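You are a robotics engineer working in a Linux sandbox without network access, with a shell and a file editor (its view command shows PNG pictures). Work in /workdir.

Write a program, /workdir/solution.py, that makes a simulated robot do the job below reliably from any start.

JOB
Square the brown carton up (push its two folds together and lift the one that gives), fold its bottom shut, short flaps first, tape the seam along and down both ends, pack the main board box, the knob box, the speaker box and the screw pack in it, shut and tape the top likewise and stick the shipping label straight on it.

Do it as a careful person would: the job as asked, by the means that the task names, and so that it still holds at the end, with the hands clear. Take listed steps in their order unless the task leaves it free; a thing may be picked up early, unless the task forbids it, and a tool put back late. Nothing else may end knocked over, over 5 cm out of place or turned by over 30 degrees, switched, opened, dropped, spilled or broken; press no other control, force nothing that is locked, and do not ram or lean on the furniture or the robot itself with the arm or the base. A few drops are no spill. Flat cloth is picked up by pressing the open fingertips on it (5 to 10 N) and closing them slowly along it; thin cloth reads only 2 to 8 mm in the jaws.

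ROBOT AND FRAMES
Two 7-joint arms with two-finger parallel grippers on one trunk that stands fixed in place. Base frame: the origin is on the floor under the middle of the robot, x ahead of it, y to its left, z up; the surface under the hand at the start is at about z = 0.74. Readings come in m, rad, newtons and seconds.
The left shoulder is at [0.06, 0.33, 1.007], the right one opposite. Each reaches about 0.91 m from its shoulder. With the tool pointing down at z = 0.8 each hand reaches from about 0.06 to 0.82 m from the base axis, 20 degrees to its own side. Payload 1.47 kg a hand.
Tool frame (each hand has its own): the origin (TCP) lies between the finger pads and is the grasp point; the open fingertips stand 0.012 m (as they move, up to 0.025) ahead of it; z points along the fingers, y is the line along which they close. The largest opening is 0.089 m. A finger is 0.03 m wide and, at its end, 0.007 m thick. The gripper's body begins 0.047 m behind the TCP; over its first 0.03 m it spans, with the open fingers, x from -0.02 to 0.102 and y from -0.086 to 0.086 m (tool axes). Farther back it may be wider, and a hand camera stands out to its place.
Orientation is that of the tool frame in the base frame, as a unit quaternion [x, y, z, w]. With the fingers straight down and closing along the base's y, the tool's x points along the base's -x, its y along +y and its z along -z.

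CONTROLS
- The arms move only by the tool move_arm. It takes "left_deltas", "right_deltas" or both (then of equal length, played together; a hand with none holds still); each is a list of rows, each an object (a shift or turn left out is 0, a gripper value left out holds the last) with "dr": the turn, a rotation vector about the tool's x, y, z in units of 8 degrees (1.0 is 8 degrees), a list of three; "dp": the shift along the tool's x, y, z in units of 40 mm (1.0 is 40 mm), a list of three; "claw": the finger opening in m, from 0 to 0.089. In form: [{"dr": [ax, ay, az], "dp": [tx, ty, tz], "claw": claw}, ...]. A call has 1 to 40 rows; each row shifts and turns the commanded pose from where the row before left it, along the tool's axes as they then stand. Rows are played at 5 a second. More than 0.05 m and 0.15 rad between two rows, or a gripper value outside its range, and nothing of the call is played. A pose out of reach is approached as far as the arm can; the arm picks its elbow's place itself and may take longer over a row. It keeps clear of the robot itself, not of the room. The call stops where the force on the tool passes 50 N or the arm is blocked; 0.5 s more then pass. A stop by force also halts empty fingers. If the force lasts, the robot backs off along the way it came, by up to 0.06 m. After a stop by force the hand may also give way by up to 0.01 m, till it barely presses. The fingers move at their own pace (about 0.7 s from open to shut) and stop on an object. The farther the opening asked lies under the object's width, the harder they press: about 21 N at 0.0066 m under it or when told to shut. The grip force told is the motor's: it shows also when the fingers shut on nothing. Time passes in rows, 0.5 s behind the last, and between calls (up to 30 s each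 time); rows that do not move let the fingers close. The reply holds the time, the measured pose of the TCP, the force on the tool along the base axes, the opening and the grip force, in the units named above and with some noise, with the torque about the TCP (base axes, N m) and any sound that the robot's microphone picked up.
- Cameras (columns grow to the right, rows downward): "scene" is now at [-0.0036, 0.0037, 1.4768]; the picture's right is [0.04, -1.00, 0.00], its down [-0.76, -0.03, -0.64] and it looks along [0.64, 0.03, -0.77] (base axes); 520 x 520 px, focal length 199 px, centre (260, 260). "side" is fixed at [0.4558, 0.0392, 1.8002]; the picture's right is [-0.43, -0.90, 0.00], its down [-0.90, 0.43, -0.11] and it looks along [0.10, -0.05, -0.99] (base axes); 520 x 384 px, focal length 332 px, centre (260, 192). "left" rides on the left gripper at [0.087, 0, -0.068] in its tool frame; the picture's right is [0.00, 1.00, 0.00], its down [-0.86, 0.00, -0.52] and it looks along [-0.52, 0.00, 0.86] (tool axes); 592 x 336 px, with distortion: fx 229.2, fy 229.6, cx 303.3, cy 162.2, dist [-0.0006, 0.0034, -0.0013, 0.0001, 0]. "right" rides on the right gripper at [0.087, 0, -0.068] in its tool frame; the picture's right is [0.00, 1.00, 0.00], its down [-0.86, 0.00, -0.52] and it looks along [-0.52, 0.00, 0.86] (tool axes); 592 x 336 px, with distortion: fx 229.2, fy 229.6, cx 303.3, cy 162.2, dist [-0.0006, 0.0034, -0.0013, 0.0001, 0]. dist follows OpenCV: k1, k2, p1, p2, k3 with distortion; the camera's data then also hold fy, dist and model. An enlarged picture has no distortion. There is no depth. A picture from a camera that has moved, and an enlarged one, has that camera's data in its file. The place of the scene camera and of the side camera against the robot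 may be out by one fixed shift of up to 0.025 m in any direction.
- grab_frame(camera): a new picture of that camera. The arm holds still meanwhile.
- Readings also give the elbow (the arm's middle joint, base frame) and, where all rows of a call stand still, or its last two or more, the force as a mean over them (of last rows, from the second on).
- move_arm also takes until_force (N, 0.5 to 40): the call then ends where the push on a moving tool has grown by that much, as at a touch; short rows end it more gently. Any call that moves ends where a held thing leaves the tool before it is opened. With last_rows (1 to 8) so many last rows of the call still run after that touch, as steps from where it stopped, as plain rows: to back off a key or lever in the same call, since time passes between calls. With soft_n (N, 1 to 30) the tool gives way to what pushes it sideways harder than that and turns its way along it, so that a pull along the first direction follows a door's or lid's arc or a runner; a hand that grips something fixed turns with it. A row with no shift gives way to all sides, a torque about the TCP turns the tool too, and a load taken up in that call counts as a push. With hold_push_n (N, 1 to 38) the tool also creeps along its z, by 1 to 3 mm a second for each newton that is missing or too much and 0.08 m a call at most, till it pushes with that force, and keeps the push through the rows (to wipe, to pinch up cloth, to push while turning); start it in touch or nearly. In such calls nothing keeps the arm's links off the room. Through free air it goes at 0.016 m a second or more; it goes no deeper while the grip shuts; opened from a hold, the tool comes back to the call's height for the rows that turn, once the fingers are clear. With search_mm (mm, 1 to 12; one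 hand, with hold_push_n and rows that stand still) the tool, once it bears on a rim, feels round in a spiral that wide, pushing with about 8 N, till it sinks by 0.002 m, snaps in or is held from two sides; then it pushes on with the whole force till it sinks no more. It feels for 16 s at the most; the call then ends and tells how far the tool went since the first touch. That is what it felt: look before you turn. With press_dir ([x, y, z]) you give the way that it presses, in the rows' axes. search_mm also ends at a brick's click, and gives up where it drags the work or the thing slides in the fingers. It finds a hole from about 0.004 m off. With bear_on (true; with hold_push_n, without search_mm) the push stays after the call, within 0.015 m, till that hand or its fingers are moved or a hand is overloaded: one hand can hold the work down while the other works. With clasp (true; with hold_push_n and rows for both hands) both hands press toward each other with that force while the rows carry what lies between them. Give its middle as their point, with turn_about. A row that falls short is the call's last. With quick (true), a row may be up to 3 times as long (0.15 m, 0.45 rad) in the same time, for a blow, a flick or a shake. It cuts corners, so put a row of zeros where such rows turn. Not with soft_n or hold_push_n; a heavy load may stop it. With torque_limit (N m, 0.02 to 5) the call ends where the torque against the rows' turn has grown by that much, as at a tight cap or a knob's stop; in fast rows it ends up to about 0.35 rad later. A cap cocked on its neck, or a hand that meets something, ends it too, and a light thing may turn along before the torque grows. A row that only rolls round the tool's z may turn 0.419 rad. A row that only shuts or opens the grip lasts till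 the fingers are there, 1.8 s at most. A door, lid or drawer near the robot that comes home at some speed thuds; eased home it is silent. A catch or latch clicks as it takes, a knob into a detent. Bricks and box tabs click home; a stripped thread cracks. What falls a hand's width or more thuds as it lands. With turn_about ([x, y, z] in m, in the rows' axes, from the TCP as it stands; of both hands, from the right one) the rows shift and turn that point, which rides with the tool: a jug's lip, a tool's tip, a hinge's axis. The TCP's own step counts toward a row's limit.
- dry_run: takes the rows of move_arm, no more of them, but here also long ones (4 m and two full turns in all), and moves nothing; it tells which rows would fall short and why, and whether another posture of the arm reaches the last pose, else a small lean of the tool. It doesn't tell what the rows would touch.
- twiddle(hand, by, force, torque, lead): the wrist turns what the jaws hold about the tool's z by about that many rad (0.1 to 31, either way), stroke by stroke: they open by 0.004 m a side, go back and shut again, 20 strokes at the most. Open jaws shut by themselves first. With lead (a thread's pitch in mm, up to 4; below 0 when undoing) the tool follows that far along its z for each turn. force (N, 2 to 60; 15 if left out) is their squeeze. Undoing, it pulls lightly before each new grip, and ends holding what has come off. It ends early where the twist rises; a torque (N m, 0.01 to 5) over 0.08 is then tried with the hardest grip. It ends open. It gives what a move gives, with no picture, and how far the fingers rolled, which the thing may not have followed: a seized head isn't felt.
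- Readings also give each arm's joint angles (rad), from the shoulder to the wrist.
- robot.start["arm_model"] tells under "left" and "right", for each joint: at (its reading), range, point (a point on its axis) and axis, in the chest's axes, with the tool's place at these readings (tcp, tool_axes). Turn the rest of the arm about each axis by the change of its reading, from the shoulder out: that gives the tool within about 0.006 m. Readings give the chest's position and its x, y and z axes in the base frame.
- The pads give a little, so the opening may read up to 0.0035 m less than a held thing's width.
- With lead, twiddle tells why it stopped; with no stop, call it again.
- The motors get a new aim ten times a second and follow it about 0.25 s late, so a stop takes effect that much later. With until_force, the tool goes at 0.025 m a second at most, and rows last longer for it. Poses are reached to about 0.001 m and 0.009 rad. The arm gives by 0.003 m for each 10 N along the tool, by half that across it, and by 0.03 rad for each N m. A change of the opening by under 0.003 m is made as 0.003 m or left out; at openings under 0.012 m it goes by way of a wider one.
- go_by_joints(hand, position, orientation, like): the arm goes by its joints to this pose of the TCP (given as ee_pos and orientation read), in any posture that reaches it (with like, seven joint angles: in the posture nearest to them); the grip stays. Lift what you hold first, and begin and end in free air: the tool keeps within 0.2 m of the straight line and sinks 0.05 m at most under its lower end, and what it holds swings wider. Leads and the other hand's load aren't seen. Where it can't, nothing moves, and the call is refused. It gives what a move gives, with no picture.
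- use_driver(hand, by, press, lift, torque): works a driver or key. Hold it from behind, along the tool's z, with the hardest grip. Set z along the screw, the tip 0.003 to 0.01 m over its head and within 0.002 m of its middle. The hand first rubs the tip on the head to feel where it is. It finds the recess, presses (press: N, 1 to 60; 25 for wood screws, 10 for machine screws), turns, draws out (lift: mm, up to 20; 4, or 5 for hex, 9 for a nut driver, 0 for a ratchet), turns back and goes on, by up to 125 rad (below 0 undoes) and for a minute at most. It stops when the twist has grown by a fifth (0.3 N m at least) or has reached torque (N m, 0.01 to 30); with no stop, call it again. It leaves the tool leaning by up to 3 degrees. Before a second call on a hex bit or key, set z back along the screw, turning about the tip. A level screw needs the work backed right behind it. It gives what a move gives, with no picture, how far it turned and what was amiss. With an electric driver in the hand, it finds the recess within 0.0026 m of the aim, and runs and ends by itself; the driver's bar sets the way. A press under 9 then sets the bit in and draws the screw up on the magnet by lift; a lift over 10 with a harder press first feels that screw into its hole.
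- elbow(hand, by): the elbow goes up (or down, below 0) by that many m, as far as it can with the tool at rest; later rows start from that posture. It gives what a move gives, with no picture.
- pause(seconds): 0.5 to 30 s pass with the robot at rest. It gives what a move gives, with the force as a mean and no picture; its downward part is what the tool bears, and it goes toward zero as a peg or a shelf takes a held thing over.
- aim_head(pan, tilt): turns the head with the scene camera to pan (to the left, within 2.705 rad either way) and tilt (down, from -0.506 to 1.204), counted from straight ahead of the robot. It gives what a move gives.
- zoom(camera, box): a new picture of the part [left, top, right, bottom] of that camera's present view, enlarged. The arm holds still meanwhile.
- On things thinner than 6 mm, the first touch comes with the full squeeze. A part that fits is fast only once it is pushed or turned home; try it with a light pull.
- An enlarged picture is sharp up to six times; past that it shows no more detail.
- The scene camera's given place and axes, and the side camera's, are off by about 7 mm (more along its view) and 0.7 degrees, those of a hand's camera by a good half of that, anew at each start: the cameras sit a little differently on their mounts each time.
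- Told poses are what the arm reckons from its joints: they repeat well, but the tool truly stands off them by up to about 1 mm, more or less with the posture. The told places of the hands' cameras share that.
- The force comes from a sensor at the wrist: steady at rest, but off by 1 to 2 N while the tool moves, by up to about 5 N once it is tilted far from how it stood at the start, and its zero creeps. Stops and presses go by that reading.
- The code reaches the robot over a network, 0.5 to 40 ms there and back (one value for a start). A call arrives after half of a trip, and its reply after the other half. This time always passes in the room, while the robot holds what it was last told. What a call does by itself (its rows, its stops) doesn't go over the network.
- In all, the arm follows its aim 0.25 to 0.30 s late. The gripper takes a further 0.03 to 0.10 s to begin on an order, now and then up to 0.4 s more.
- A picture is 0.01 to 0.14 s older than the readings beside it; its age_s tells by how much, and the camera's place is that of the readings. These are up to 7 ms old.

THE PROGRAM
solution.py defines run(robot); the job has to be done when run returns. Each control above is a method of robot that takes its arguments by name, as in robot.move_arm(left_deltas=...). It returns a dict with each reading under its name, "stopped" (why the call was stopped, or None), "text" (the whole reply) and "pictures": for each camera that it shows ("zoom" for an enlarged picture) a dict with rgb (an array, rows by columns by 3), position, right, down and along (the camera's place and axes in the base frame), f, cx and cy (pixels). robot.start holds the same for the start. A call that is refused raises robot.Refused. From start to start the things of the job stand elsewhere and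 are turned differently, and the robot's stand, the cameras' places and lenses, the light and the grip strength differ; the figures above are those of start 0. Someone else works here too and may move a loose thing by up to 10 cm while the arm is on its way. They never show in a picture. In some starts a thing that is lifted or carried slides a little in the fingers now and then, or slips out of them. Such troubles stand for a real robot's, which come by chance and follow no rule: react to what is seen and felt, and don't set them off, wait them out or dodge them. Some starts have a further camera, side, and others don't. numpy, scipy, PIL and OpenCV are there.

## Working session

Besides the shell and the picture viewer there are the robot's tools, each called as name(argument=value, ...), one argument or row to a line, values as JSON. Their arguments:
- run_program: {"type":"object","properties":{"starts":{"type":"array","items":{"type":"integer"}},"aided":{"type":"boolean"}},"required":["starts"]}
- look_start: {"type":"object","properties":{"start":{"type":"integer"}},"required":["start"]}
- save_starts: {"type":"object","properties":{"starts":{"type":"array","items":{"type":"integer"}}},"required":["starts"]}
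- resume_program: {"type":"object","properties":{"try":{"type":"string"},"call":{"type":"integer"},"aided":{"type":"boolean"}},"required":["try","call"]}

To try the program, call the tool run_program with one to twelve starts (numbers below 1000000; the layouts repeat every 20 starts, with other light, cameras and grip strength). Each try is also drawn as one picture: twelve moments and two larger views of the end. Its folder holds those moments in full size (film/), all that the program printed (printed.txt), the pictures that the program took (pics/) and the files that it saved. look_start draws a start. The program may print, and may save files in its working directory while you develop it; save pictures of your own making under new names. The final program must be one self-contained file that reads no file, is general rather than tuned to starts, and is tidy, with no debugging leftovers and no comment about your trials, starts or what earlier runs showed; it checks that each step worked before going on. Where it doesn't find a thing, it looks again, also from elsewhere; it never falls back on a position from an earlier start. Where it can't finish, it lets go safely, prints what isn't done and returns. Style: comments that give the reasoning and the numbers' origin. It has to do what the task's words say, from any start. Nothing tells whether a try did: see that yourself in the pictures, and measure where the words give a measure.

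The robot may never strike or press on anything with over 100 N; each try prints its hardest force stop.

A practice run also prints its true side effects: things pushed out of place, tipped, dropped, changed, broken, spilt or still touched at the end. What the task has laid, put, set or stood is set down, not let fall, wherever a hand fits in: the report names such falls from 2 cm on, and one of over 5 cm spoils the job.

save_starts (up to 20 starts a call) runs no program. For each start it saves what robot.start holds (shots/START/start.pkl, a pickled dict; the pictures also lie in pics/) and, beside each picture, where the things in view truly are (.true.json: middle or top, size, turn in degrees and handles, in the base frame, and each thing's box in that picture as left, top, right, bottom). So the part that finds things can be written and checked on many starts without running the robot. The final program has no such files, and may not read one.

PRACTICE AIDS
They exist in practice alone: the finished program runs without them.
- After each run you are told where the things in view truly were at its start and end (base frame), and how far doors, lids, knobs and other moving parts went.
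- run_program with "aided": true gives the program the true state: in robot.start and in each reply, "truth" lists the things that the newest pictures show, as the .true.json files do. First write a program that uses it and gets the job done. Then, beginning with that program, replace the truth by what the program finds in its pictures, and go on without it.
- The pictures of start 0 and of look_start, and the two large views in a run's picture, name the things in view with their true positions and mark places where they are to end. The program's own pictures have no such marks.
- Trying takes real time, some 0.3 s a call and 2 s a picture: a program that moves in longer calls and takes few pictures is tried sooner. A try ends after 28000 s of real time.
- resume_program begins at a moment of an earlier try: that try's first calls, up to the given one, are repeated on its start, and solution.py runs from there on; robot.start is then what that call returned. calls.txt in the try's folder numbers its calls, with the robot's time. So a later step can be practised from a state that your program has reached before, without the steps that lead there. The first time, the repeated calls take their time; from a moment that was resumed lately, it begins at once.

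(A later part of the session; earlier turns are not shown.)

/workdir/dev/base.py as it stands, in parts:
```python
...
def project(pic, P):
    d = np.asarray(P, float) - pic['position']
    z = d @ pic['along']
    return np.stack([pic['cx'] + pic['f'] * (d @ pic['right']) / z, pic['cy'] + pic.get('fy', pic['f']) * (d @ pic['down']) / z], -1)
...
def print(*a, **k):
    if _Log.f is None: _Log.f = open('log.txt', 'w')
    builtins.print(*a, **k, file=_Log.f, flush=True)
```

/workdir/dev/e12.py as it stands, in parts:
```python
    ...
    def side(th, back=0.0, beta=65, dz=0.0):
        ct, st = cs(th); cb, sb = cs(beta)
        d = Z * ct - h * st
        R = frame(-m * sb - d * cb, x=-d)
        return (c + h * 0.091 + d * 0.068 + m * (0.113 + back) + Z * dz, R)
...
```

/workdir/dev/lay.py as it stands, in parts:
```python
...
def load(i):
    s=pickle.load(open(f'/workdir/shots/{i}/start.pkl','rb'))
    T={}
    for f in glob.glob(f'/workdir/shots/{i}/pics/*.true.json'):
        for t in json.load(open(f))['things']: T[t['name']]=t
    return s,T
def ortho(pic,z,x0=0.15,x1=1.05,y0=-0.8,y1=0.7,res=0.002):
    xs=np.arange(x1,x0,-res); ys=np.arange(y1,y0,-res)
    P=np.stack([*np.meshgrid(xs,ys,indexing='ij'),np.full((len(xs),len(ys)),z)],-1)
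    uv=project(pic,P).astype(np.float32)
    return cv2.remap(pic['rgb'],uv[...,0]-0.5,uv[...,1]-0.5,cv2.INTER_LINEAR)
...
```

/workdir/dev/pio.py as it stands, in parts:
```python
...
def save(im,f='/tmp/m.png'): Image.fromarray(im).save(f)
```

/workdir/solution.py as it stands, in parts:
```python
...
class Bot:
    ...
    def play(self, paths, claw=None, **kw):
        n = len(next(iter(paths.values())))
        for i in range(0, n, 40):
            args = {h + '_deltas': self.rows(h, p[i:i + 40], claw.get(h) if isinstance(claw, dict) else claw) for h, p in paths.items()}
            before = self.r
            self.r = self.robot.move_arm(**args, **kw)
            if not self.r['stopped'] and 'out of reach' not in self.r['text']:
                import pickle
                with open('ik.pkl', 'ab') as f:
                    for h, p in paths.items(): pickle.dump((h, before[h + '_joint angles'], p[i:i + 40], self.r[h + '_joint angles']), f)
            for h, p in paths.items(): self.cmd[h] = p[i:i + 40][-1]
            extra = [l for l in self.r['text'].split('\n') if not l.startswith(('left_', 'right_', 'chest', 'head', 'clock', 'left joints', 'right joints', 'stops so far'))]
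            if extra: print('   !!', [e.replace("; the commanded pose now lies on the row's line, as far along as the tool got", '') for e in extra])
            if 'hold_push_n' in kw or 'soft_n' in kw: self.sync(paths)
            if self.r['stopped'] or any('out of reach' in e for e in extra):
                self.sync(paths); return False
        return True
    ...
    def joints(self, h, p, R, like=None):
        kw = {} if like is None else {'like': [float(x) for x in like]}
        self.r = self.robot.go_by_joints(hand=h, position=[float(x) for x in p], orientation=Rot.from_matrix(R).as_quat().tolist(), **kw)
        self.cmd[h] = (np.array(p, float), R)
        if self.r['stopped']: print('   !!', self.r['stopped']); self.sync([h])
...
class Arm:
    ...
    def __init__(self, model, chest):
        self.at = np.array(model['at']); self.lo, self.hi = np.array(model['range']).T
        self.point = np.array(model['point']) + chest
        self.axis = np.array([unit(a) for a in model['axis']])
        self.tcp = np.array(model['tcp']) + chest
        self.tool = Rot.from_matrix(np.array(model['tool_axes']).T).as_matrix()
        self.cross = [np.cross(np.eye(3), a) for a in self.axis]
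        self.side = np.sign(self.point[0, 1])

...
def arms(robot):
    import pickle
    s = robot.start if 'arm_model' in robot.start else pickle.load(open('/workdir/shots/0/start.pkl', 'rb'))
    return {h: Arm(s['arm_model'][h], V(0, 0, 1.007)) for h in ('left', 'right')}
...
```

```bash
cd /workdir/dev; cat > t7.py <<'EOF'
exec(open('/workdir/dev/lay.py').read().split("if __name__")[0]); del print
from PIL import Image
np.set_printoptions(precision=2)
ims=[]
for i in range(20):
    s,T=load(i)
    pic=s['pictures']['scene']; im=pic['rgb'].astype(np.float32)
    if i==0: print({k:(v if k!='rgb' else v.shape) for k,v in pic.items()}); print({k:(v if k!='rgb' else v.shape) for k,v in s['pictures']['left'].items()}); print(s.keys())
    L=np.log(cv2.GaussianBlur(im,(0,0),0.7)+4)
    def at(P):
        u,v=project(pic,P); return L[int(v),int(u)]
    o=ortho(pic,0.74,0.45,0.7,-0.6,0.35,0.005).reshape(-1,3).astype(float); lo=np.log(o+4); rb=lo[:,0]-lo[:,2]
    tab=np.median(lo[rb<np.percentile(rb,40)],0); car=np.median(lo[rb>np.percentile(rb,80)],0)
    f=lambda a:(a[0]-a[2],a[1]-(a[0]+a[2])/2,a[1])
    print(i,'f%.0f'%pic['f'],pic['position'],s['head pan, tilt'],'tab',np.array(f(tab)),'carton',np.array(f(car))-f(tab), sorted(n for n in T if 'carton' not in n and 'box' not in n))
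    ims.append(pic['rgb'][170:340,150:440])
Image.fromarray(np.vstack([np.hstack(ims[k:k+5]) for k in range(0,20,5)])).save('/tmp/m.png')
EOF
python3 t7.py
```

```text
{'position': array([-0.  ,  0.  ,  1.48]), 'right': array([ 0.04, -1.  ,  0.  ]), 'down': array([-0.76, -0.03, -0.64]), 'along': array([ 0.64,  0.03, -0.77]), 'f': 198.7, 'cx': 260.0, 'cy': 260.0, 'age_s': 0.111, 'rgb': (520, 520, 3)}
{'position': array([0.33, 0.19, 1.11]), 'right': array([-0.,  1.,  0.]), 'down': array([0.86, 0.  , 0.52]), 'along': array([ 0.52,  0.  , -0.86]), 'f': 229.2, 'cx': 303.3, 'cy': 162.2, 'fy': 229.6, 'dist': array([-0.,  0., -0.,  0.,  0.]), 'model': 'radial', 'age_s': 0.104, 'rgb': (336, 592, 3)}
dict_keys(['stopped', 'text', 'clock', 'left_ee_pos', 'left_orientation', 'left_contact_force', 'left_torque', 'left_gripper_width', 'left_gripper_force', 'left_joint angles', 'left_elbow', 'right_ee_pos', 'right_orientation', 'right_contact_force', 'right_torque', 'right_gripper_width', 'right_gripper_force', 'right_joint angles', 'right_elbow', 'chest position', 'chest axes', 'head pan, tilt', 'pictures', 'arm_model'])
0 f199 [-0.    0.    1.48] [0.038, 0.871] tab [-0.24  0.03  4.55] carton [ 0.82  0.04 -0.18] ['label feeder', 'screw pack', 'shipping label']
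1 f263 [ 0.   -0.    1.49] [-0.033, 0.757] tab [-0.21  0.03  4.8 ] carton [ 0.79  0.03 -0.13] ['label feeder', 'screw pack', 'shipping label']
2 f212 [-0.01 -0.    1.47] [-0.044, 0.892] tab [-0.19  0.04  4.98] carton [ 0.8   0.02 -0.27] ['label feeder', 'screw pack', 'shipping label']
3 f199 [-0.01  0.02  1.47] [0.218, 0.934] tab [-0.21  0.02  4.93] carton [ 0.8   0.02 -0.22] ['label feeder', 'screw pack', 'shipping label']
4 f237 [-0.01 -0.01  1.47] [-0.119, 0.99] tab [-0.18  0.04  4.65] carton [ 0.81  0.03 -0.14] ['label feeder', 'screw pack', 'shipping label']
5 f202 [-0.    0.01  1.48] [0.052, 0.866] tab [-0.22  0.02  4.74] carton [ 0.8   0.03 -0.06] ['label feeder', 'screw pack', 'shipping label']
6 f209 [-0.01 -0.01  1.47] [-0.168, 0.969] tab [-0.12  0.08  4.99] carton [ 0.78  0.02 -0.19] ['screw pack', 'shipping label']
7 f246 [0.   0.01 1.48] [0.075, 0.819] tab [-0.12  0.02  4.92] carton [ 0.79  0.03 -0.2 ] ['label feeder', 'screw pack', 'shipping label']
8 f217 [-0.01  0.01  1.48] [0.134, 0.885] tab [-0.14  0.03  4.8 ] carton [ 0.81  0.03 -0.18] ['label feeder', 'screw pack', 'shipping label']
9 f218 [-0.01 -0.    1.47] [-0.005, 0.927] tab [-0.28  0.05  4.83] carton [ 0.81  0.01 -0.16] ['label feeder', 'screw pack', 'shipping label']
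10 f204 [-0.01  0.    1.47] [0.0, 0.956] tab [-0.07  0.02  5.03] carton [ 0.78  0.03 -0.17] ['label feeder', 'screw pack', 'shipping label']
11 f247 [-0.02 -0.02  1.46] [-0.236, 1.066] tab [-0.18  0.03  4.88] carton [ 0.78  0.03 -0.11] ['label feeder', 'screw pack', 'shipping label']
12 f227 [-0.01 -0.01  1.47] [-0.12, 0.895] tab [-0.22  0.03  4.89] carton [ 0.79  0.03 -0.18] ['label feeder', 'screw pack', 'shipping label']
13 f220 [-0.02  0.01  1.46] [0.101, 1.009] tab [-0.32  0.05  4.7 ] carton [ 0.76  0.01 -0.1 ] ['foam bin', 'label feeder', 'screw pack', 'shipping label']
14 f218 [-0.   -0.01  1.48] [-0.082, 0.853] tab [-0.23  0.03  4.92] carton [ 0.78  0.02 -0.18] ['screw pack', 'shipping label']
15 f228 [-0.02  0.01  1.46] [0.173, 1.019] tab [-0.21  0.04  4.8 ] carton [ 0.76  0.02 -0.1 ] ['label feeder', 'screw pack', 'shipping label']
16 f219 [-0.01 -0.    1.47] [-0.045, 0.902] tab [-0.24  0.04  4.77] carton [ 0.8   0.04 -0.1 ] ['label feeder', 'screw pack', 'shipping label']
17 f207 [-0.01  0.01  1.47] [0.065, 0.956] tab [-0.21  0.05  4.96] carton [ 0.78  0.01 -0.22] ['end bar', 'pad board', 'screw pack', 'shipping label']
18 f211 [0.01 0.01 1.49] [0.052, 0.721] tab [-0.11  0.03  4.82] carton [ 0.79  0.03 -0.24] ['blue tape gun', 'screw pack', 'shipping label']
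19 f243 [-0.01  0.01  1.47] [0.155, 0.939] tab [-0.14  0.03  4.88] carton [ 0.81  0.02 -0.2 ] ['label feeder', 'screw pack', 'shipping label']
```

View /tmp/m.png

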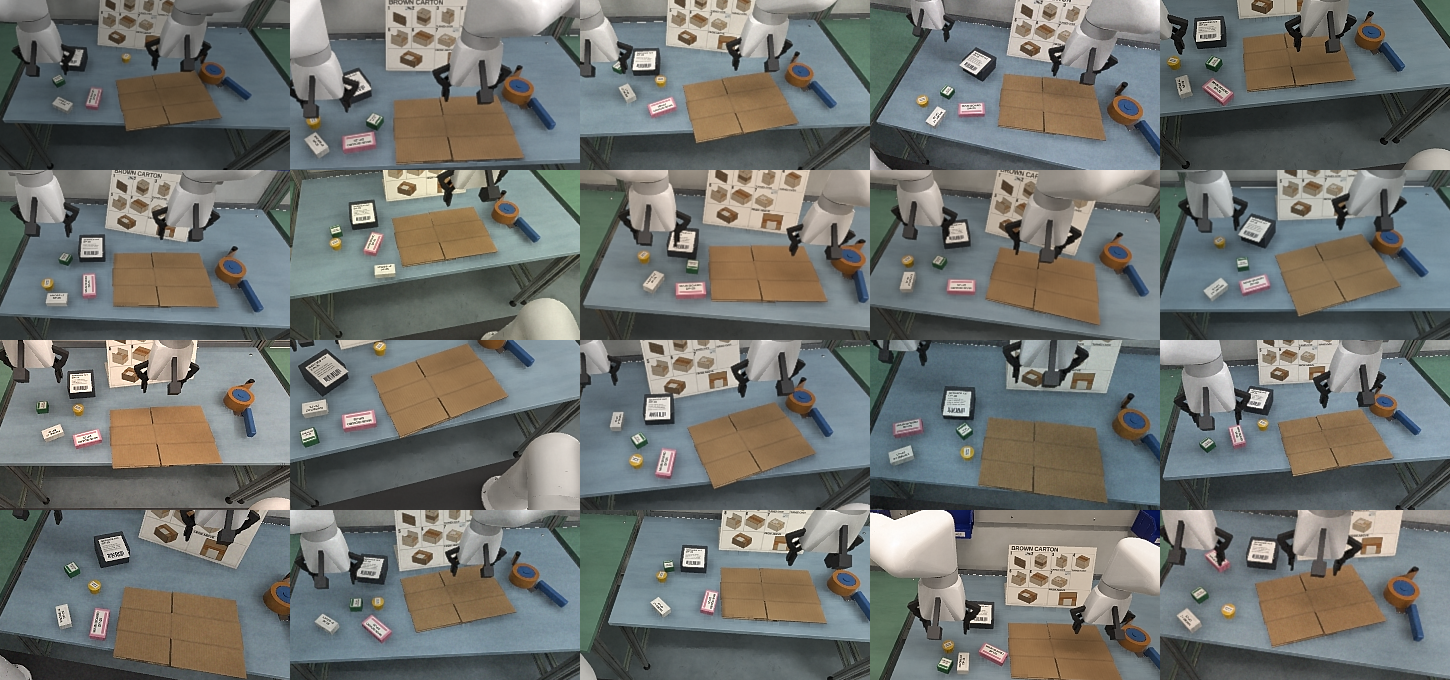

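```bash
cd /workdir; cat runs/026_start10/pics/260_zoom.json; echo; cat runs/026_start10/pics/000_scene.json; echo; ls runs/027_start10/pics/*zoom.json | head -2; cat runs/027_start10/pics/26[0-9]_*.json | cut -c1-400; echo; python3 - <<'EOF'
import pickle
for i in range(20):
    s=pickle.load(open(f'/workdir/shots/{i}/start.pkl','rb'))
    print(i,[ (round(s['pictures'][h]['f']),s['pictures'][h]['dist'],s['pictures'][h]['rgb'].shape[:2]) for h in('left',)], s['left_ee_pos'], s['right_ee_pos'], s['left_joint angles'][-1], s['right_joint angles'][-1])
EOF
grep -h "heard" runs/026_start10/log.txt | head -3
```

```text
{"position": [-0.0106, 0.0001, 1.4689], "right": [0.0, -1.0, 0.0], "down": [-0.8167, 0.0, -0.5771], "along": [0.5771, 0.0, -0.8167], "f": 757.9, "cx": 89.9, "cy": 367.3, "age_s": 0.047}

runs/027_start10/pics/262_zoom.json
runs/027_start10/pics/267_zoom.json
{"position": [-0.0102, -0.0003, 1.4689], "right": [-0.0001, -1.0, -0.0002], "down": [-0.8168, 0.0002, -0.5769], "along": [0.5769, 0.0001, -0.8168], "f": 757.9, "cx": 89.9, "cy": 367.3, "age_s": 0.046}{"position": [-0.0103, -0.0001, 1.4689], "right": [-0.0001, -1.0, -0.0001], "down": [-0.8168, 0.0001, -0.577], "along": [0.577, 0.0, -0.8168], "f": 204.1, "cx": 260.0, "cy": 260.0, "age_s": 0.03}{"pos

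0 [(229, array([-0.0006,  0.0034, -0.0013,  0.0001,  0.    ]), (336, 592))] [0.4218, 0.1913, 1.0442] [0.4316, -0.1675, 1.0628] -2.695 -2.435
1 [(229, array([-0.0006,  0.0034, -0.0013,  0.0001,  0.    ]), (336, 592))] [0.4358, 0.1569, 1.0075] [0.4278, -0.178, 1.0429] -2.662 -2.421
2 [(229, array([-0.0006,  0.0034, -0.0013,  0.0001,  0.    ]), (336, 592))] [0.4208, 0.1926, 1.031] [0.4083, -0.2173, 1.0449] -2.697 -2.416
3 [(229, array([-0.0006,  0.0034, -0.0013,  0.0001,  0.    ]), (336, 592))] [0.5481, 0.3222, 0.9892] [0.4377, -0.1506, 1.0267] -2.559 -2.466
4 [(229, array([-0.0006,  0.0034, -0.0013,  0.0001,  0.    ]), (336, 592))] [0.4169, 0.2012, 1.0484] [0.4246, -0.1843, 1.0138] -2.705 -2.428
5 [(229, array([-0.0006,  0.0034, -0.0013,  0.0001,  0.    ]), (336, 592))] [0.4166, 0.2021, 1.085] [0.436, -0.155, 1.0681] -2.712 -2.445
6 [(229, array([-0.0006,  0.0034, -0.0013,  0.0001,  0.    ]), (336, 592))] [0.3864, 0.5618, 1.0831] [0.3921, -0.2463, 1.0902] 2.531 -2.426
7 [(229, array([-0.0006,  0.0034, -0.0013,  0.0001,  0.    ]), (336, 592))] [0.4456, 0.1244, 1.0512] [0.5009, -0.2931, 0.9917] -2.625 -2.775
8 [(229, array([-0.0006,  0.0034, -0.0013,  0.0001,  0.    ]), (336, 592))] [0.4167, 0.2016, 1.0462] [0.3811, -0.0913, 1.0583] -2.508 -2.468
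9 [(229, array([-0.0006,  0.0034, -0.0013,  0.0001,  0.    ]), (336, 592))] [0.4365, 0.1536, 1.0372] [0.4087, -0.2159, 1.0658] -2.656 -2.426
10 [(229, array([-0.0006,  0.0034, -0.0013,  0.0001,  0.    ]), (336, 592))] [0.4243, 0.1852, 1.0707] [0.4376, -0.149, 1.0177] -2.693 -2.468
11 [(229, array([-0.0006,  0.0034, -0.0013,  0.0001,  0.    ]), (336, 592))] [0.4575, 0.0734, 1.0462] [0.4262, -0.2978, 1.0451] -2.566 -2.672
12 [(229, array([-0.0006,  0.0034, -0.0013,  0.0001,  0.    ]), (336, 592))] [0.5919, 0.2238, 0.9853] [0.4032, -0.2272, 1.0736] -2.801 -2.431
13 [(229, array([-0.0006,  0.0034, -0.0013,  0.0001,  0.    ]), (336, 592))] [0.4856, 0.2638, 1.0242] [0.3805, -0.0915, 1.0867] -2.927 -2.468
14 [(229, array([-0.0006,  0.0034, -0.0013,  0.0001,  0.    ]), (336, 592))] [0.381, 0.0912, 1.0725] [0.4021, -0.2289, 1.0915] -2.45 -2.423
15 [(229, array([-0.0006,  0.0034, -0.0013,  0.0001,  0.    ]), (336, 592))] [0.4752, 0.2998, 1.0273] [0.4388, -0.1489, 1.056] -2.721 -2.445
16 [(229, array([-0.0006,  0.0034, -0.0013,  0.0001,  0.    ]), (336, 592))] [0.4412, 0.1406, 1.0122] [0.485, -0.2513, 0.9842] -2.644 -2.707
17 [(229, array([-0.0006,  0.0034, -0.0013,  0.0001,  0.    ]), (336, 592))] [0.4749, 0.6367, 1.0023] [0.41, -0.2683, 1.0841] 2.464 -2.351
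18 [(229, array([-0.0006,  0.0034, -0.0013,  0.0001,  0.    ]), (336, 592))] [0.3751, 0.1127, 1.0699] [0.4642, -0.3109, 0.9909] -2.416 -2.67
19 [(229, array([-0.0006,  0.0034, -0.0013,  0.0001,  0.    ]), (336, 592))] [0.3961, 0.2392, 1.047] [0.3905, -0.031, 1.0661] -2.51 -2.414
   !! ['heard: snap']cat: runs/026_start10/pics/000_scene.json: No such file or directory
```

```bash
mkdir -p /workdir/src && cd /workdir/src && cat > p1.py <<'EOF'
"""Squares a flat carton up, shuts and tapes its bottom, packs it, shuts and tapes its top and labels it.

Lengths are in m, angles in degrees (joints in rad), forces in N. Places are in the base frame.
"""
import math
import re
from typing import NamedTuple

import cv2
import numpy as np
from scipy.optimize import least_squares
from scipy.spatial.transform import Rotation

X, Y, Z = np.eye(3)
TABLE = 0.74
HANDS = ('left', 'right')


class Stuck(Exception):
    """A step did not work and cannot be made good."""


# ---------------------------------------------------------------- geometry

def vec(*values):
    return np.array(values, float)


def unit(v):
    return v / np.linalg.norm(v)


def cs(angle):
    return math.cos(math.radians(angle)), math.sin(math.radians(angle))


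def rot(axis, angle):
    return Rotation.from_rotvec(unit(axis) * math.radians(angle)).as_matrix()


def heading(yaw):
    return vec(*cs(yaw), 0)


def wrapped(angle, period=360):
    return (angle + period / 2) % period - period / 2


def frame(z, x):
    """Tool axes with the fingers along z and the camera's side as near to x as can be."""
    z = unit(z)
    x = unit(x - z * (z @ x))
    return np.column_stack([x, np.cross(z, x), z])


def leaning(side, angle, x):
    """Tool axes that point down, with the wrist leant over toward side."""
    c, s = cs(angle)
    return frame(-Z * c - side * s, x)


def block(xs, ys, zs):
    return np.array([(x, y, z) for x in xs for y in ys for z in zs], float)


class Pose(NamedTuple):
    p: np.ndarray
    R: np.ndarray

    def shifted(self, by):
        return Pose(self.p + by, self.R)

    def raised(self, dz):
        return self.shifted(Z * dz)

    def carries(self, points):
        return self.p + np.asarray(points) @ self.R.T


def placing(local, point, R):
    """The pose with axes R that brings the tool's point local to point."""
    return Pose(point - R @ vec(*local), R)


def rows_between(a, b, step, turn):
    angle = np.linalg.norm(Rotation.from_matrix(a.R.T @ b.R).as_rotvec())
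    return max(1, math.ceil(np.linalg.norm(b.p - a.p) / step), math.ceil(angle / turn))


def line(a, b, n):
    turn = Rotation.from_matrix(a.R.T @ b.R).as_rotvec()
    return [Pose(a.p + (b.p - a.p) * t, a.R @ Rotation.from_rotvec(turn * t).as_matrix())
            for t in np.arange(1, n + 1) / n]


def subdivided(poses):
    return poses[:1] + [p for a, b in zip(poses, poses[1:]) for p in line(a, b, rows_between(a, b, 0.04, 0.15))]


class Spot(NamedTuple):
    """Where a thing stands on the table and how it is turned."""
    x: float
    y: float
    yaw: float

    @property
    def pose(self):
        return Pose(vec(self.x, self.y, TABLE), rot(Z, self.yaw))

    def gap(self, other):
        return math.hypot(self.x - other.x, self.y - other.y)

    def matches(self, other, distance, angle, period=360):
        return self.gap(other) < distance and abs(wrapped(self.yaw - other.yaw, period)) < angle


class Solid(NamedTuple):
    """An upright box on the table that the arms keep clear of."""
    spot: Spot
    size: tuple

    def distance(self, points):
        p, R = self.spot.pose
        local = (points - p) @ R
        over = np.stack([abs(local[..., 0]) - self.size[0] / 2, abs(local[..., 1]) - self.size[1] / 2,
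                         local[..., 2] - self.size[2]], -1)
        return np.linalg.norm(np.maximum(over, 0), axis=-1) + np.minimum(over.max(-1), 0)


def clearance(points, solids):
    """How far each point is from the nearest of the solids and the table."""
    return np.min([points[..., 2] - TABLE] + [s.distance(points) for s in solids], 0)


EOF
cat > p2.py <<'EOF'
# ---------------------------------------------------------------- arms

def fingertip(opening):
    """How far the fingertips stand ahead of the TCP; they swing forward as they close."""
    return float(np.interp(opening, (0, 0.03, 0.06, 0.089), (0.0243, 0.025, 0.021, 0.012)))


TIP = fingertip(0)


def hand_outline(opening):
    """Points on the outside of a hand, in its tool frame: fingers, knuckles, body, plug and camera."""
    tip, finger, knuckle = fingertip(opening), opening / 2 + 0.007, 0.05 + 0.4 * opening
    return np.vstack([block((-0.015, 0, 0.015), (-finger, finger), (tip, tip - 0.015)),
                      block((-0.015, 0.015), (-finger - 0.006, finger + 0.006), (tip - 0.03,)),
                      block((-0.018, 0.018), (-knuckle, knuckle), (tip - 0.045, tip - 0.07)),
                      block((-0.036, 0, 0.036), (-0.05, 0, 0.05), (-0.045, -0.1, -0.15)),
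                      block((-0.058,), (-0.02, 0.02), (-0.075, -0.115)),
                      block((0.07, 0.098), (-0.013, 0.013), (-0.0615,)),
                      block((0.111,), (-0.013, 0.013), (-0.083,))])


class Arm:
    """The kinematics of one arm. Every method works on a batch of postures."""

    def __init__(self, model, chest):
        self.at = np.array(model['at'])
        self.low, self.high = np.array(model['range']).T
        self.points = chest.carries(model['point'])
        self.axes = np.array([chest.R @ unit(vec(*a)) for a in model['axis']])
        self.tcp = chest.carries(model['tcp'])
        self.tool = chest.R @ Rotation.from_matrix(np.array(model['tool_axes']).T).as_matrix()
        self.crossers = [np.cross(np.eye(3), a) for a in self.axes]
        self.side = np.sign(self.points[0, 1])

    def forward(self, q):
        R, t = np.tile(np.eye(3), (len(q), 1, 1)), np.zeros((len(q), 3))
        points, axes = np.empty((len(q), 7, 3)), np.empty((len(q), 7, 3))
        for i, turn in enumerate((q - self.at).T[..., None, None]):
            points[:, i], axes[:, i] = R @ self.points[i] + t, R @ self.axes[i]
            K = self.crossers[i]
            R = R @ (np.eye(3) + np.sin(turn) * K + (1 - np.cos(turn)) * (K @ K))
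            t = points[:, i] - R @ self.points[i]
        return R @ self.tcp + t, R @ self.tool, points, axes

    def step(self, q, pose, damping=1e-5):
        """One least-motion step toward pose; a radian counts as 0.3 m."""
        p, R, points, axes = self.forward(q)
        error = np.hstack([pose.p - p, 0.3 * Rotation.from_matrix(pose.R @ R.transpose(0, 2, 1)).as_rotvec()])
        Jt = np.concatenate([np.cross(axes, p[:, None] - points), 0.3 * axes], 2)
        JJt = Jt.transpose(0, 2, 1) @ Jt
        dq = (Jt @ np.linalg.solve(JJt + damping * np.eye(6), error[..., None]))[..., 0]
        q = q + dq * np.minimum(1, 0.4 / (abs(dq).max(1, keepdims=True) + 1e-9))
        return q, np.linalg.norm(error, axis=1), JJt

    def postures(self, pose, count=200):
        """Postures with the elbow up that reach pose, from seeds spread over the joints' middle ranges."""
        spread = np.random.default_rng(0).uniform(-1, 1, (count, 7))
        q = vec(0, 0, 0, 1.7, 0, 1.0, 0) + spread * vec(1.3, 1.0, 1.3, 0.7, 1.8, 1.5, 2.8)
        for _ in range(30):
            q, error, _ = self.step(q, pose, 1e-4)
            q = np.clip(q, self.low, self.high)
        return q[error < 0.002]

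    def links(self, q):
        """Points along the links' axes, from the upper arm to the gripper's body."""
        p, R, points, _ = self.forward(q)
        knots = np.stack([points[:, i] for i in (0, 2, 3, 4, 6)] + [p - 0.1 * R[:, :, 2]], 1)
        shares = ((0, .35), (0, .7), (1, 0), (2, 0), (2, .2), (2, .4), (2, .6), (2, .8), (3, 0), (3, .5), (4, 0), (4, 1))
        return np.stack([knots[:, i] * (1 - t) + knots[:, i + 1] * t for i, t in shares], 1)

    def strain(self, q, path, solids, other):
        """Tracks path as the controller does and scores the worst moment: under 1 is easy, over 4 will fail."""
        worst = np.zeros(len(q))
        for pose in path:
            for _ in range(3):
                q, error, JJt = self.step(q, pose)
            links = self.links(q)
            agility = np.sqrt(np.maximum(np.linalg.eigvalsh(JJt)[:, 0], 0))
            shortfalls = (
                (10, 0.35 - np.minimum(q - self.low, self.high - q).min(1)),                  # joint limits
                (40, 0.06 - agility),                                                         # singular postures
                (300, error - 0.002),                                                         # reach
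                (30, 0.2 - np.linalg.norm(links[..., :2], axis=2).min(1)),                    # the trunk
                (30, 0.98 - links[:, 2:5, 2].min(1)),                                         # a hanging elbow
                (60, 0.1 - clearance(links[:, :-1], solids).min(1)),                          # the room
                (30, 0.2 - np.linalg.norm(links[:, :, None] - other, axis=3).min((1, 2))),    # the other arm
                (1.5, 1.3 - links[:, 3, 2]), (2, 0.33 - links[:, 3, 1] * self.side))          # elbow high and outside
            worst = np.maximum(worst, sum(weight * np.maximum(lack, 0) for weight, lack in shortfalls))
        return worst


# Here the hands hide nothing on the table from the head, and every joint is near its middle.
PARK = {'left': Pose(vec(0.36, 0.48, 1.1), frame(-Z, X)), 'right': Pose(vec(0.36, -0.48, 1.1), frame(-Z, X))}


class Bot:
    """Moves the hands by poses in the base frame."""

    def __init__(self, robot):
        self.robot, self.last = robot, robot.start
        chest = Pose(vec(*self.last['chest position']), np.array(self.last['chest axes'], float).T)
        self.arms = {h: Arm(self.last['arm_model'][h], chest) for h in HANDS}
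        self.solids = {}
        self.loads = {h: np.zeros((0, 3)) for h in HANDS}    # the outline of what a hand carries
        self.heard = ''
        # Rows are relative to the commanded pose, which a pressing hand is not at, so it is kept here.
        self.aim = {h: self.pose(h) for h in HANDS}

    def pose(self, hand):
        return Pose(vec(*self.last[hand + '_ee_pos']), Rotation.from_quat(self.last[hand + '_orientation']).as_matrix())

    def force(self, hand):
        return vec(*self.last.get(hand + '_mean force', self.last[hand + '_contact_force']))

    def opening(self, hand):
        return self.last[hand + '_gripper_width']

    def joints(self, hand):
        return np.array([self.last[hand + '_joint angles']], float)

    def sync(self, *hands):
        for hand in hands:
            self.aim[hand] = self.pose(hand)

    def call(self, control, **arguments):
        self.last = getattr(self.robot, control)(**arguments)
        self.heard += ' '.join(re.findall(r'heard:.*', self.last['text']))
        return self.last

    def play(self, paths, claw=None, **options):
        """Plays up to 40 poses a hand in one call. Returns why it ended early, or None."""
        deltas = {}
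        for hand, path in paths.items():
            opening = claw.get(hand) if isinstance(claw, dict) else claw
            deltas[hand + '_deltas'] = [
                {'dp': (a.R.T @ (b.p - a.p) / 0.04).tolist(),
                 'dr': (Rotation.from_matrix(a.R.T @ b.R).as_rotvec() / math.radians(8)).tolist(),
                 **({} if opening is None else {'claw': float(opening)})}
                for a, b in zip([self.aim[hand]] + path, path)]
            self.aim[hand] = path[-1]
        reply = self.call('move_arm', **deltas, **options)
        why = reply['stopped'] or next((t for t in reply['text'].split('\n') if 'out of reach' in t), None)
        if why or 'hold_push_n' in options:
            self.sync(*paths)
        return why

    def rows(self, goals, step, turn):
        """Fills in the way from the present aims through the goals, in step for both hands."""
        paths = {h: [self.aim[h]] for h in goals}
        for poses in zip(*goals.values()):
            n = max(rows_between(paths[h][-1], pose, step, turn) for h, pose in zip(goals, poses))
            for hand, pose in zip(goals, poses):
                paths[hand] += line(paths[hand][-1], pose, n)
        return {h: path[1:] for h, path in paths.items()}

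    def move(self, step=0.045, turn=0.14, rest=0, claw=None, **goals):
        """Moves left, right or both through a pose or a list of poses; rest adds still rows."""
        paths = self.rows({h: [g] if isinstance(g, Pose) else g for h, g in goals.items()}, step, turn)
        paths = {h: path + path[-1:] * rest for h, path in paths.items()}
        stops = 0
        while any(paths.values()):
            why = self.play({h: path[:40] for h, path in paths.items()}, claw)
            if not why:
                paths = {h: path[40:] for h, path in paths.items()}
                continue
            # Fingers that come off a thing they only pressed on end the call as a lost load does.
            # The move goes on; whoever carries something checks the opening afterwards.
            stops += 1
            if 'left the tool' not in why or stops > 3:
                raise Stuck('a move ended early: ' + why)
            row = re.search(r'row (\d+)', self.last['text'])
            paths = self.rows({h: path[int(row.group(1)) - 1 if row else 0:] for h, path in paths.items()}, 0.045, 0.14)

    def grip(self, hand, opening):
        self.play({hand: [self.aim[hand]] * 3}, opening)
        return self.opening(hand)

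    def touch(self, hand, goal, force):
        """Moves slowly toward goal; tells whether something stopped the hand."""
        return bool(self.play(self.rows({hand: [goal]}, 0.003, 0.05), until_force=force))

    def press(self, hand, force):
        """Presses straight down and keeps pressing while the other hand works."""
        self.play({hand: [self.aim[hand]] * 8}, hold_push_n=force, bear_on=True,
                  press_dir=(self.aim[hand].R.T @ -Z).tolist())

    def leave(self, **shifts):
        """Backs off from what the hands touch; once they are free, they are where they are aimed."""
        self.move(**{h: self.aim[h].shifted(by) for h, by in shifts.items()}, step=0.03)
        self.sync(*shifts)

    def outline(self, hand):
        return np.vstack([hand_outline(self.opening(hand)), self.loads[hand]])

    def is_clear(self, hand, poses):
        """Whether the hand passes everything by 2 cm, or at least by as much as at the way's ends."""
        other = HANDS[hand == 'left']
        points = np.array([pose.carries(self.outline(hand)) for pose in poses])
        theirs = self.pose(other).carries(self.outline(other))
        links = self.arms[other].links(self.joints(other))[0]
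        gaps = np.min([clearance(points, self.solids.values()).min(1),
                       np.linalg.norm(points[:, :, None] - theirs, axis=3).min((1, 2)) - 0.02,
                       np.linalg.norm(points[:, :, None] - links, axis=3).min((1, 2)) - 0.06], 0)
        return gaps.min() > min(0.02, gaps[0] - 0.003, gaps[-1] - 0.003)

    def plan(self, hand, path):
        """The postures at the start of path, best first, with their strains."""
        arm, other = self.arms[hand], HANDS[hand == 'left']
        starts = arm.postures(path[0])
        if not len(starts):
            return starts, np.array([np.inf])
        strains = arm.strain(starts, subdivided(path), self.solids.values(), self.arms[other].links(self.joints(other))[0])
        order = np.argsort(strains + 0.08 * abs(starts - self.joints(hand)).max(1))
        return starts[order], strains[order]

    def transit(self, hand, path):
        """Goes straight to the start of path if that leaves the arm fit for the rest, else by the joints."""
        arm, now, other = self.arms[hand], self.joints(hand), HANDS[hand == 'left']
        theirs = self.arms[other].links(self.joints(other))[0]
        starts, strains = self.plan(hand, path)
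        straight = subdivided([self.pose(hand), path[0]])
        strain = arm.strain(now, straight[1:] + subdivided(path), self.solids.values(), theirs)[0]
        if strain < min(strains[0] + 0.3, 4) and self.is_clear(hand, straight):
            self.move(**{hand: path[0]})
            return True
        for q in starts[strains < strains[0] + 0.6][:25]:
            swing = now + (q - now) * np.linspace(0, 1, 25)[:, None]
            links = arm.links(swing)
            if (self.is_clear(hand, list(map(Pose, *arm.forward(swing)[:2])))
                    and clearance(links[:, :-1], self.solids.values()).min() > 0.07
                    and np.linalg.norm(links[:, :, None] - theirs, axis=3).min() > 0.14):
                try:
                    reply = self.call('go_by_joints', hand=hand, position=path[0].p.tolist(), like=q.tolist(),
                                      orientation=Rotation.from_matrix(path[0].R).as_quat().tolist())
                except self.robot.Refused:
                    continue
                self.sync(hand)
                if reply['stopped'] and 'left the tool' not in reply['stopped']:
                    raise Stuck('the %s arm was stopped: %s' % (hand, reply['stopped']))
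                return True
        return False

    def reach(self, hand, *path):
        """Brings a free hand to the first pose, in a posture from which it can follow the others."""
        self.sync(hand)
        path = list(path)
        if self.transit(hand, path):
            return
        for via in (self.pose(hand).raised(0.1), PARK[hand]):
            if self.transit(hand, [via]) and self.transit(hand, path):
                return
        if not self.transit(hand, [path[0].raised(0.1)] + path):
            raise Stuck('the %s hand finds no clear way' % hand)
        self.move(**{hand: path[0]})

    def park(self, *hands):
        for hand in hands:
            self.reach(hand, PARK[hand])


EOF
cat > devlog.py <<'EOF'
# ---- dev only
import builtins, pickle, os, time
np.set_printoptions(precision=4, suppress=True, linewidth=220)
class _Log:
    f = None; n = 0; pics = 0
def print(*a, **k):
    if _Log.f is None: _Log.f = open('log.txt', 'w')
    builtins.print(*a, **k, file=_Log.f, flush=True)
def truth(r):
    return {t['name']: t for t in r.get('truth', [])}
def state(r):
    T = truth(r); c = T.get('brown carton')
    s = ' '.join('%s=%s' % (''.join(w[0] for w in n.split()[2:]), t['now']) for n, t in sorted(T.items()) if 'now' in t)
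    return '%s %s' % (c and (c['centre'], c['yaw'], c['tilt']), s)
_call = Bot.call
def call(self, control, **a):
    try:
        r = _call(self, control, **a)
    except self.robot.Refused as e:
        print('   REFUSED', control, str(e)[:200]); raise
    _Log.n += 1
    extra = [l[:150] for l in r['text'].split('\n') if not l.startswith(('left_', 'right_', 'chest', 'head ', 'clock', 'stops so far')) and 'rip' not in l[:12] and 'as much as was asked' not in l]
    if extra and control not in ('zoom', 'grab_frame'): print('   !! call', _Log.n, control, extra)
    if control == 'go_by_joints': print('   joints', a['hand'], np.round(a['like'], 2), 't=%.0f' % r['clock'])
    return r
Bot.call = call
def keep(tag, r):
    """Saves the newest picture with the truth."""
    _Log.pics += 1
    pic = list(r['pictures'].values())[0]
    d = {k: v for k, v in r.items() if k not in ('pictures', 'text')}; d['pic'] = dict(pic); d['pic']['rgb'] = cv2.imencode('.png', pic['rgb'])[1]
    pickle.dump(d, open('v%03d_%s.pkl' % (_Log.pics, tag), 'wb'))
EOF
cat > x1.py <<'EOF'
def zoom(b, P):
    pic = b.whole
    d = P - pic['position']; z = d @ pic['along']
    uv = np.stack([pic['cx'] + pic['f'] * (d @ pic['right']) / z, pic['cy'] + pic['f'] * (d @ pic['down']) / z], -1)
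    mid = (uv.min(0) + uv.max(0)) / 2; half = (uv.max(0) - uv.min(0)).max() / 2
    mid = np.clip(mid, half, 520 - half)
    return b.call('zoom', camera='scene', box=[*map(float, mid - half), *map(float, mid + half)])
def run(robot):
    b = Bot(robot); t0 = time.time()
    T = truth(robot.start)
    b.call('aim_head', pan=0.0, tilt=0.95)
    b.park('left', 'right')
    r = b.call('grab_frame', camera='scene'); b.whole = r['pictures']['scene']; keep('whole', r); T.update(truth(r))
    keep('left', zoom(b, block((0.25, 0.9), (-0.2, 0.5), (TABLE,))))
    keep('right', zoom(b, block((0.25, 0.9), (-0.8, -0.1), (TABLE,))))
    c = T['brown carton']; ex = heading(c['yaw'] + 90); ey = np.cross(Z, ex); o = vec(*c['centre'][:2], TABLE) - ey * 0.09
    keep('flat', zoom(b, Pose(o, rot(Z, c['yaw'] + 90)).carries(block((-.17, .17), (-.24, .24), (0,)))))
    for hand, pose in (('right', Pose(o - ex * 0.08 + Z * 0.27, frame(-Z, -ex))), ('right', Pose(o - ex * 0.09 + Z * 0.23, leaning(-ex, 31, ex))), ):
        b.reach(hand, pose); keep('cal' + hand, b.call('grab_frame', camera=hand))
    b.reach('right', Pose(o - ey * 0.32 + ex * 0.02 + Z * 0.22, leaning(-ex, 25, ex))); r = b.call('grab_frame', camera='right'); keep('gun', r)
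    g = truth(r).get('blue tape gun'); print('gun', g)
    if g:
        u = heading(g['yaw']); b.reach('right', Pose(vec(*g['centre'][:2], 0.92) - u * 0.04 - np.cross(Z, u) * 0.017, leaning(-u, 20, u))); keep('gun', b.call('grab_frame', camera='right'))
    b.park('right')
    b.reach('left', Pose(o - ex * 0.09 + ey * 0.1 + Z * 0.23, leaning(-ex, 31, ex))); keep('calleft', b.call('grab_frame', camera='left'))
    for n in ('main board box', 'knob box', 'speaker box', 'screw pack', 'shipping label'):
        t = T[n]; p = vec(*t['centre'][:2], 0); d = unit(p - vec(0.06, 0.33, 0)); far = np.linalg.norm(p - vec(0.06, 0.33, 0))
        lean = float(np.clip((far - 0.55) * 150, 0, 45)); R = leaning(-d, lean, d)
        b.reach('left', placing((0, 0, 0.13), vec(*t['centre']), R)); keep(n.split()[0], b.call('grab_frame', camera='left'))
    print('clock', b.last['clock'], 'real', time.time() - t0, time.ctime(t0))
EOF
cat > mk.sh <<'EOF'
#!/bin/bash
cd /workdir/src; cat "$@" > /workdir/solution.py; python3 -m pyflakes /workdir/solution.py 2>/dev/null | grep -v redefinition
EOF
chmod +x mk.sh; ./mk.sh p1.py p2.py devlog.py x1.py; python3 -c "import pyflakes"
```

```text
Traceback (most recent call last):
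  File "<string>", line 1, in <module>
    import pyflakes
ModuleNotFoundError: No module named 'pyflakes'
```

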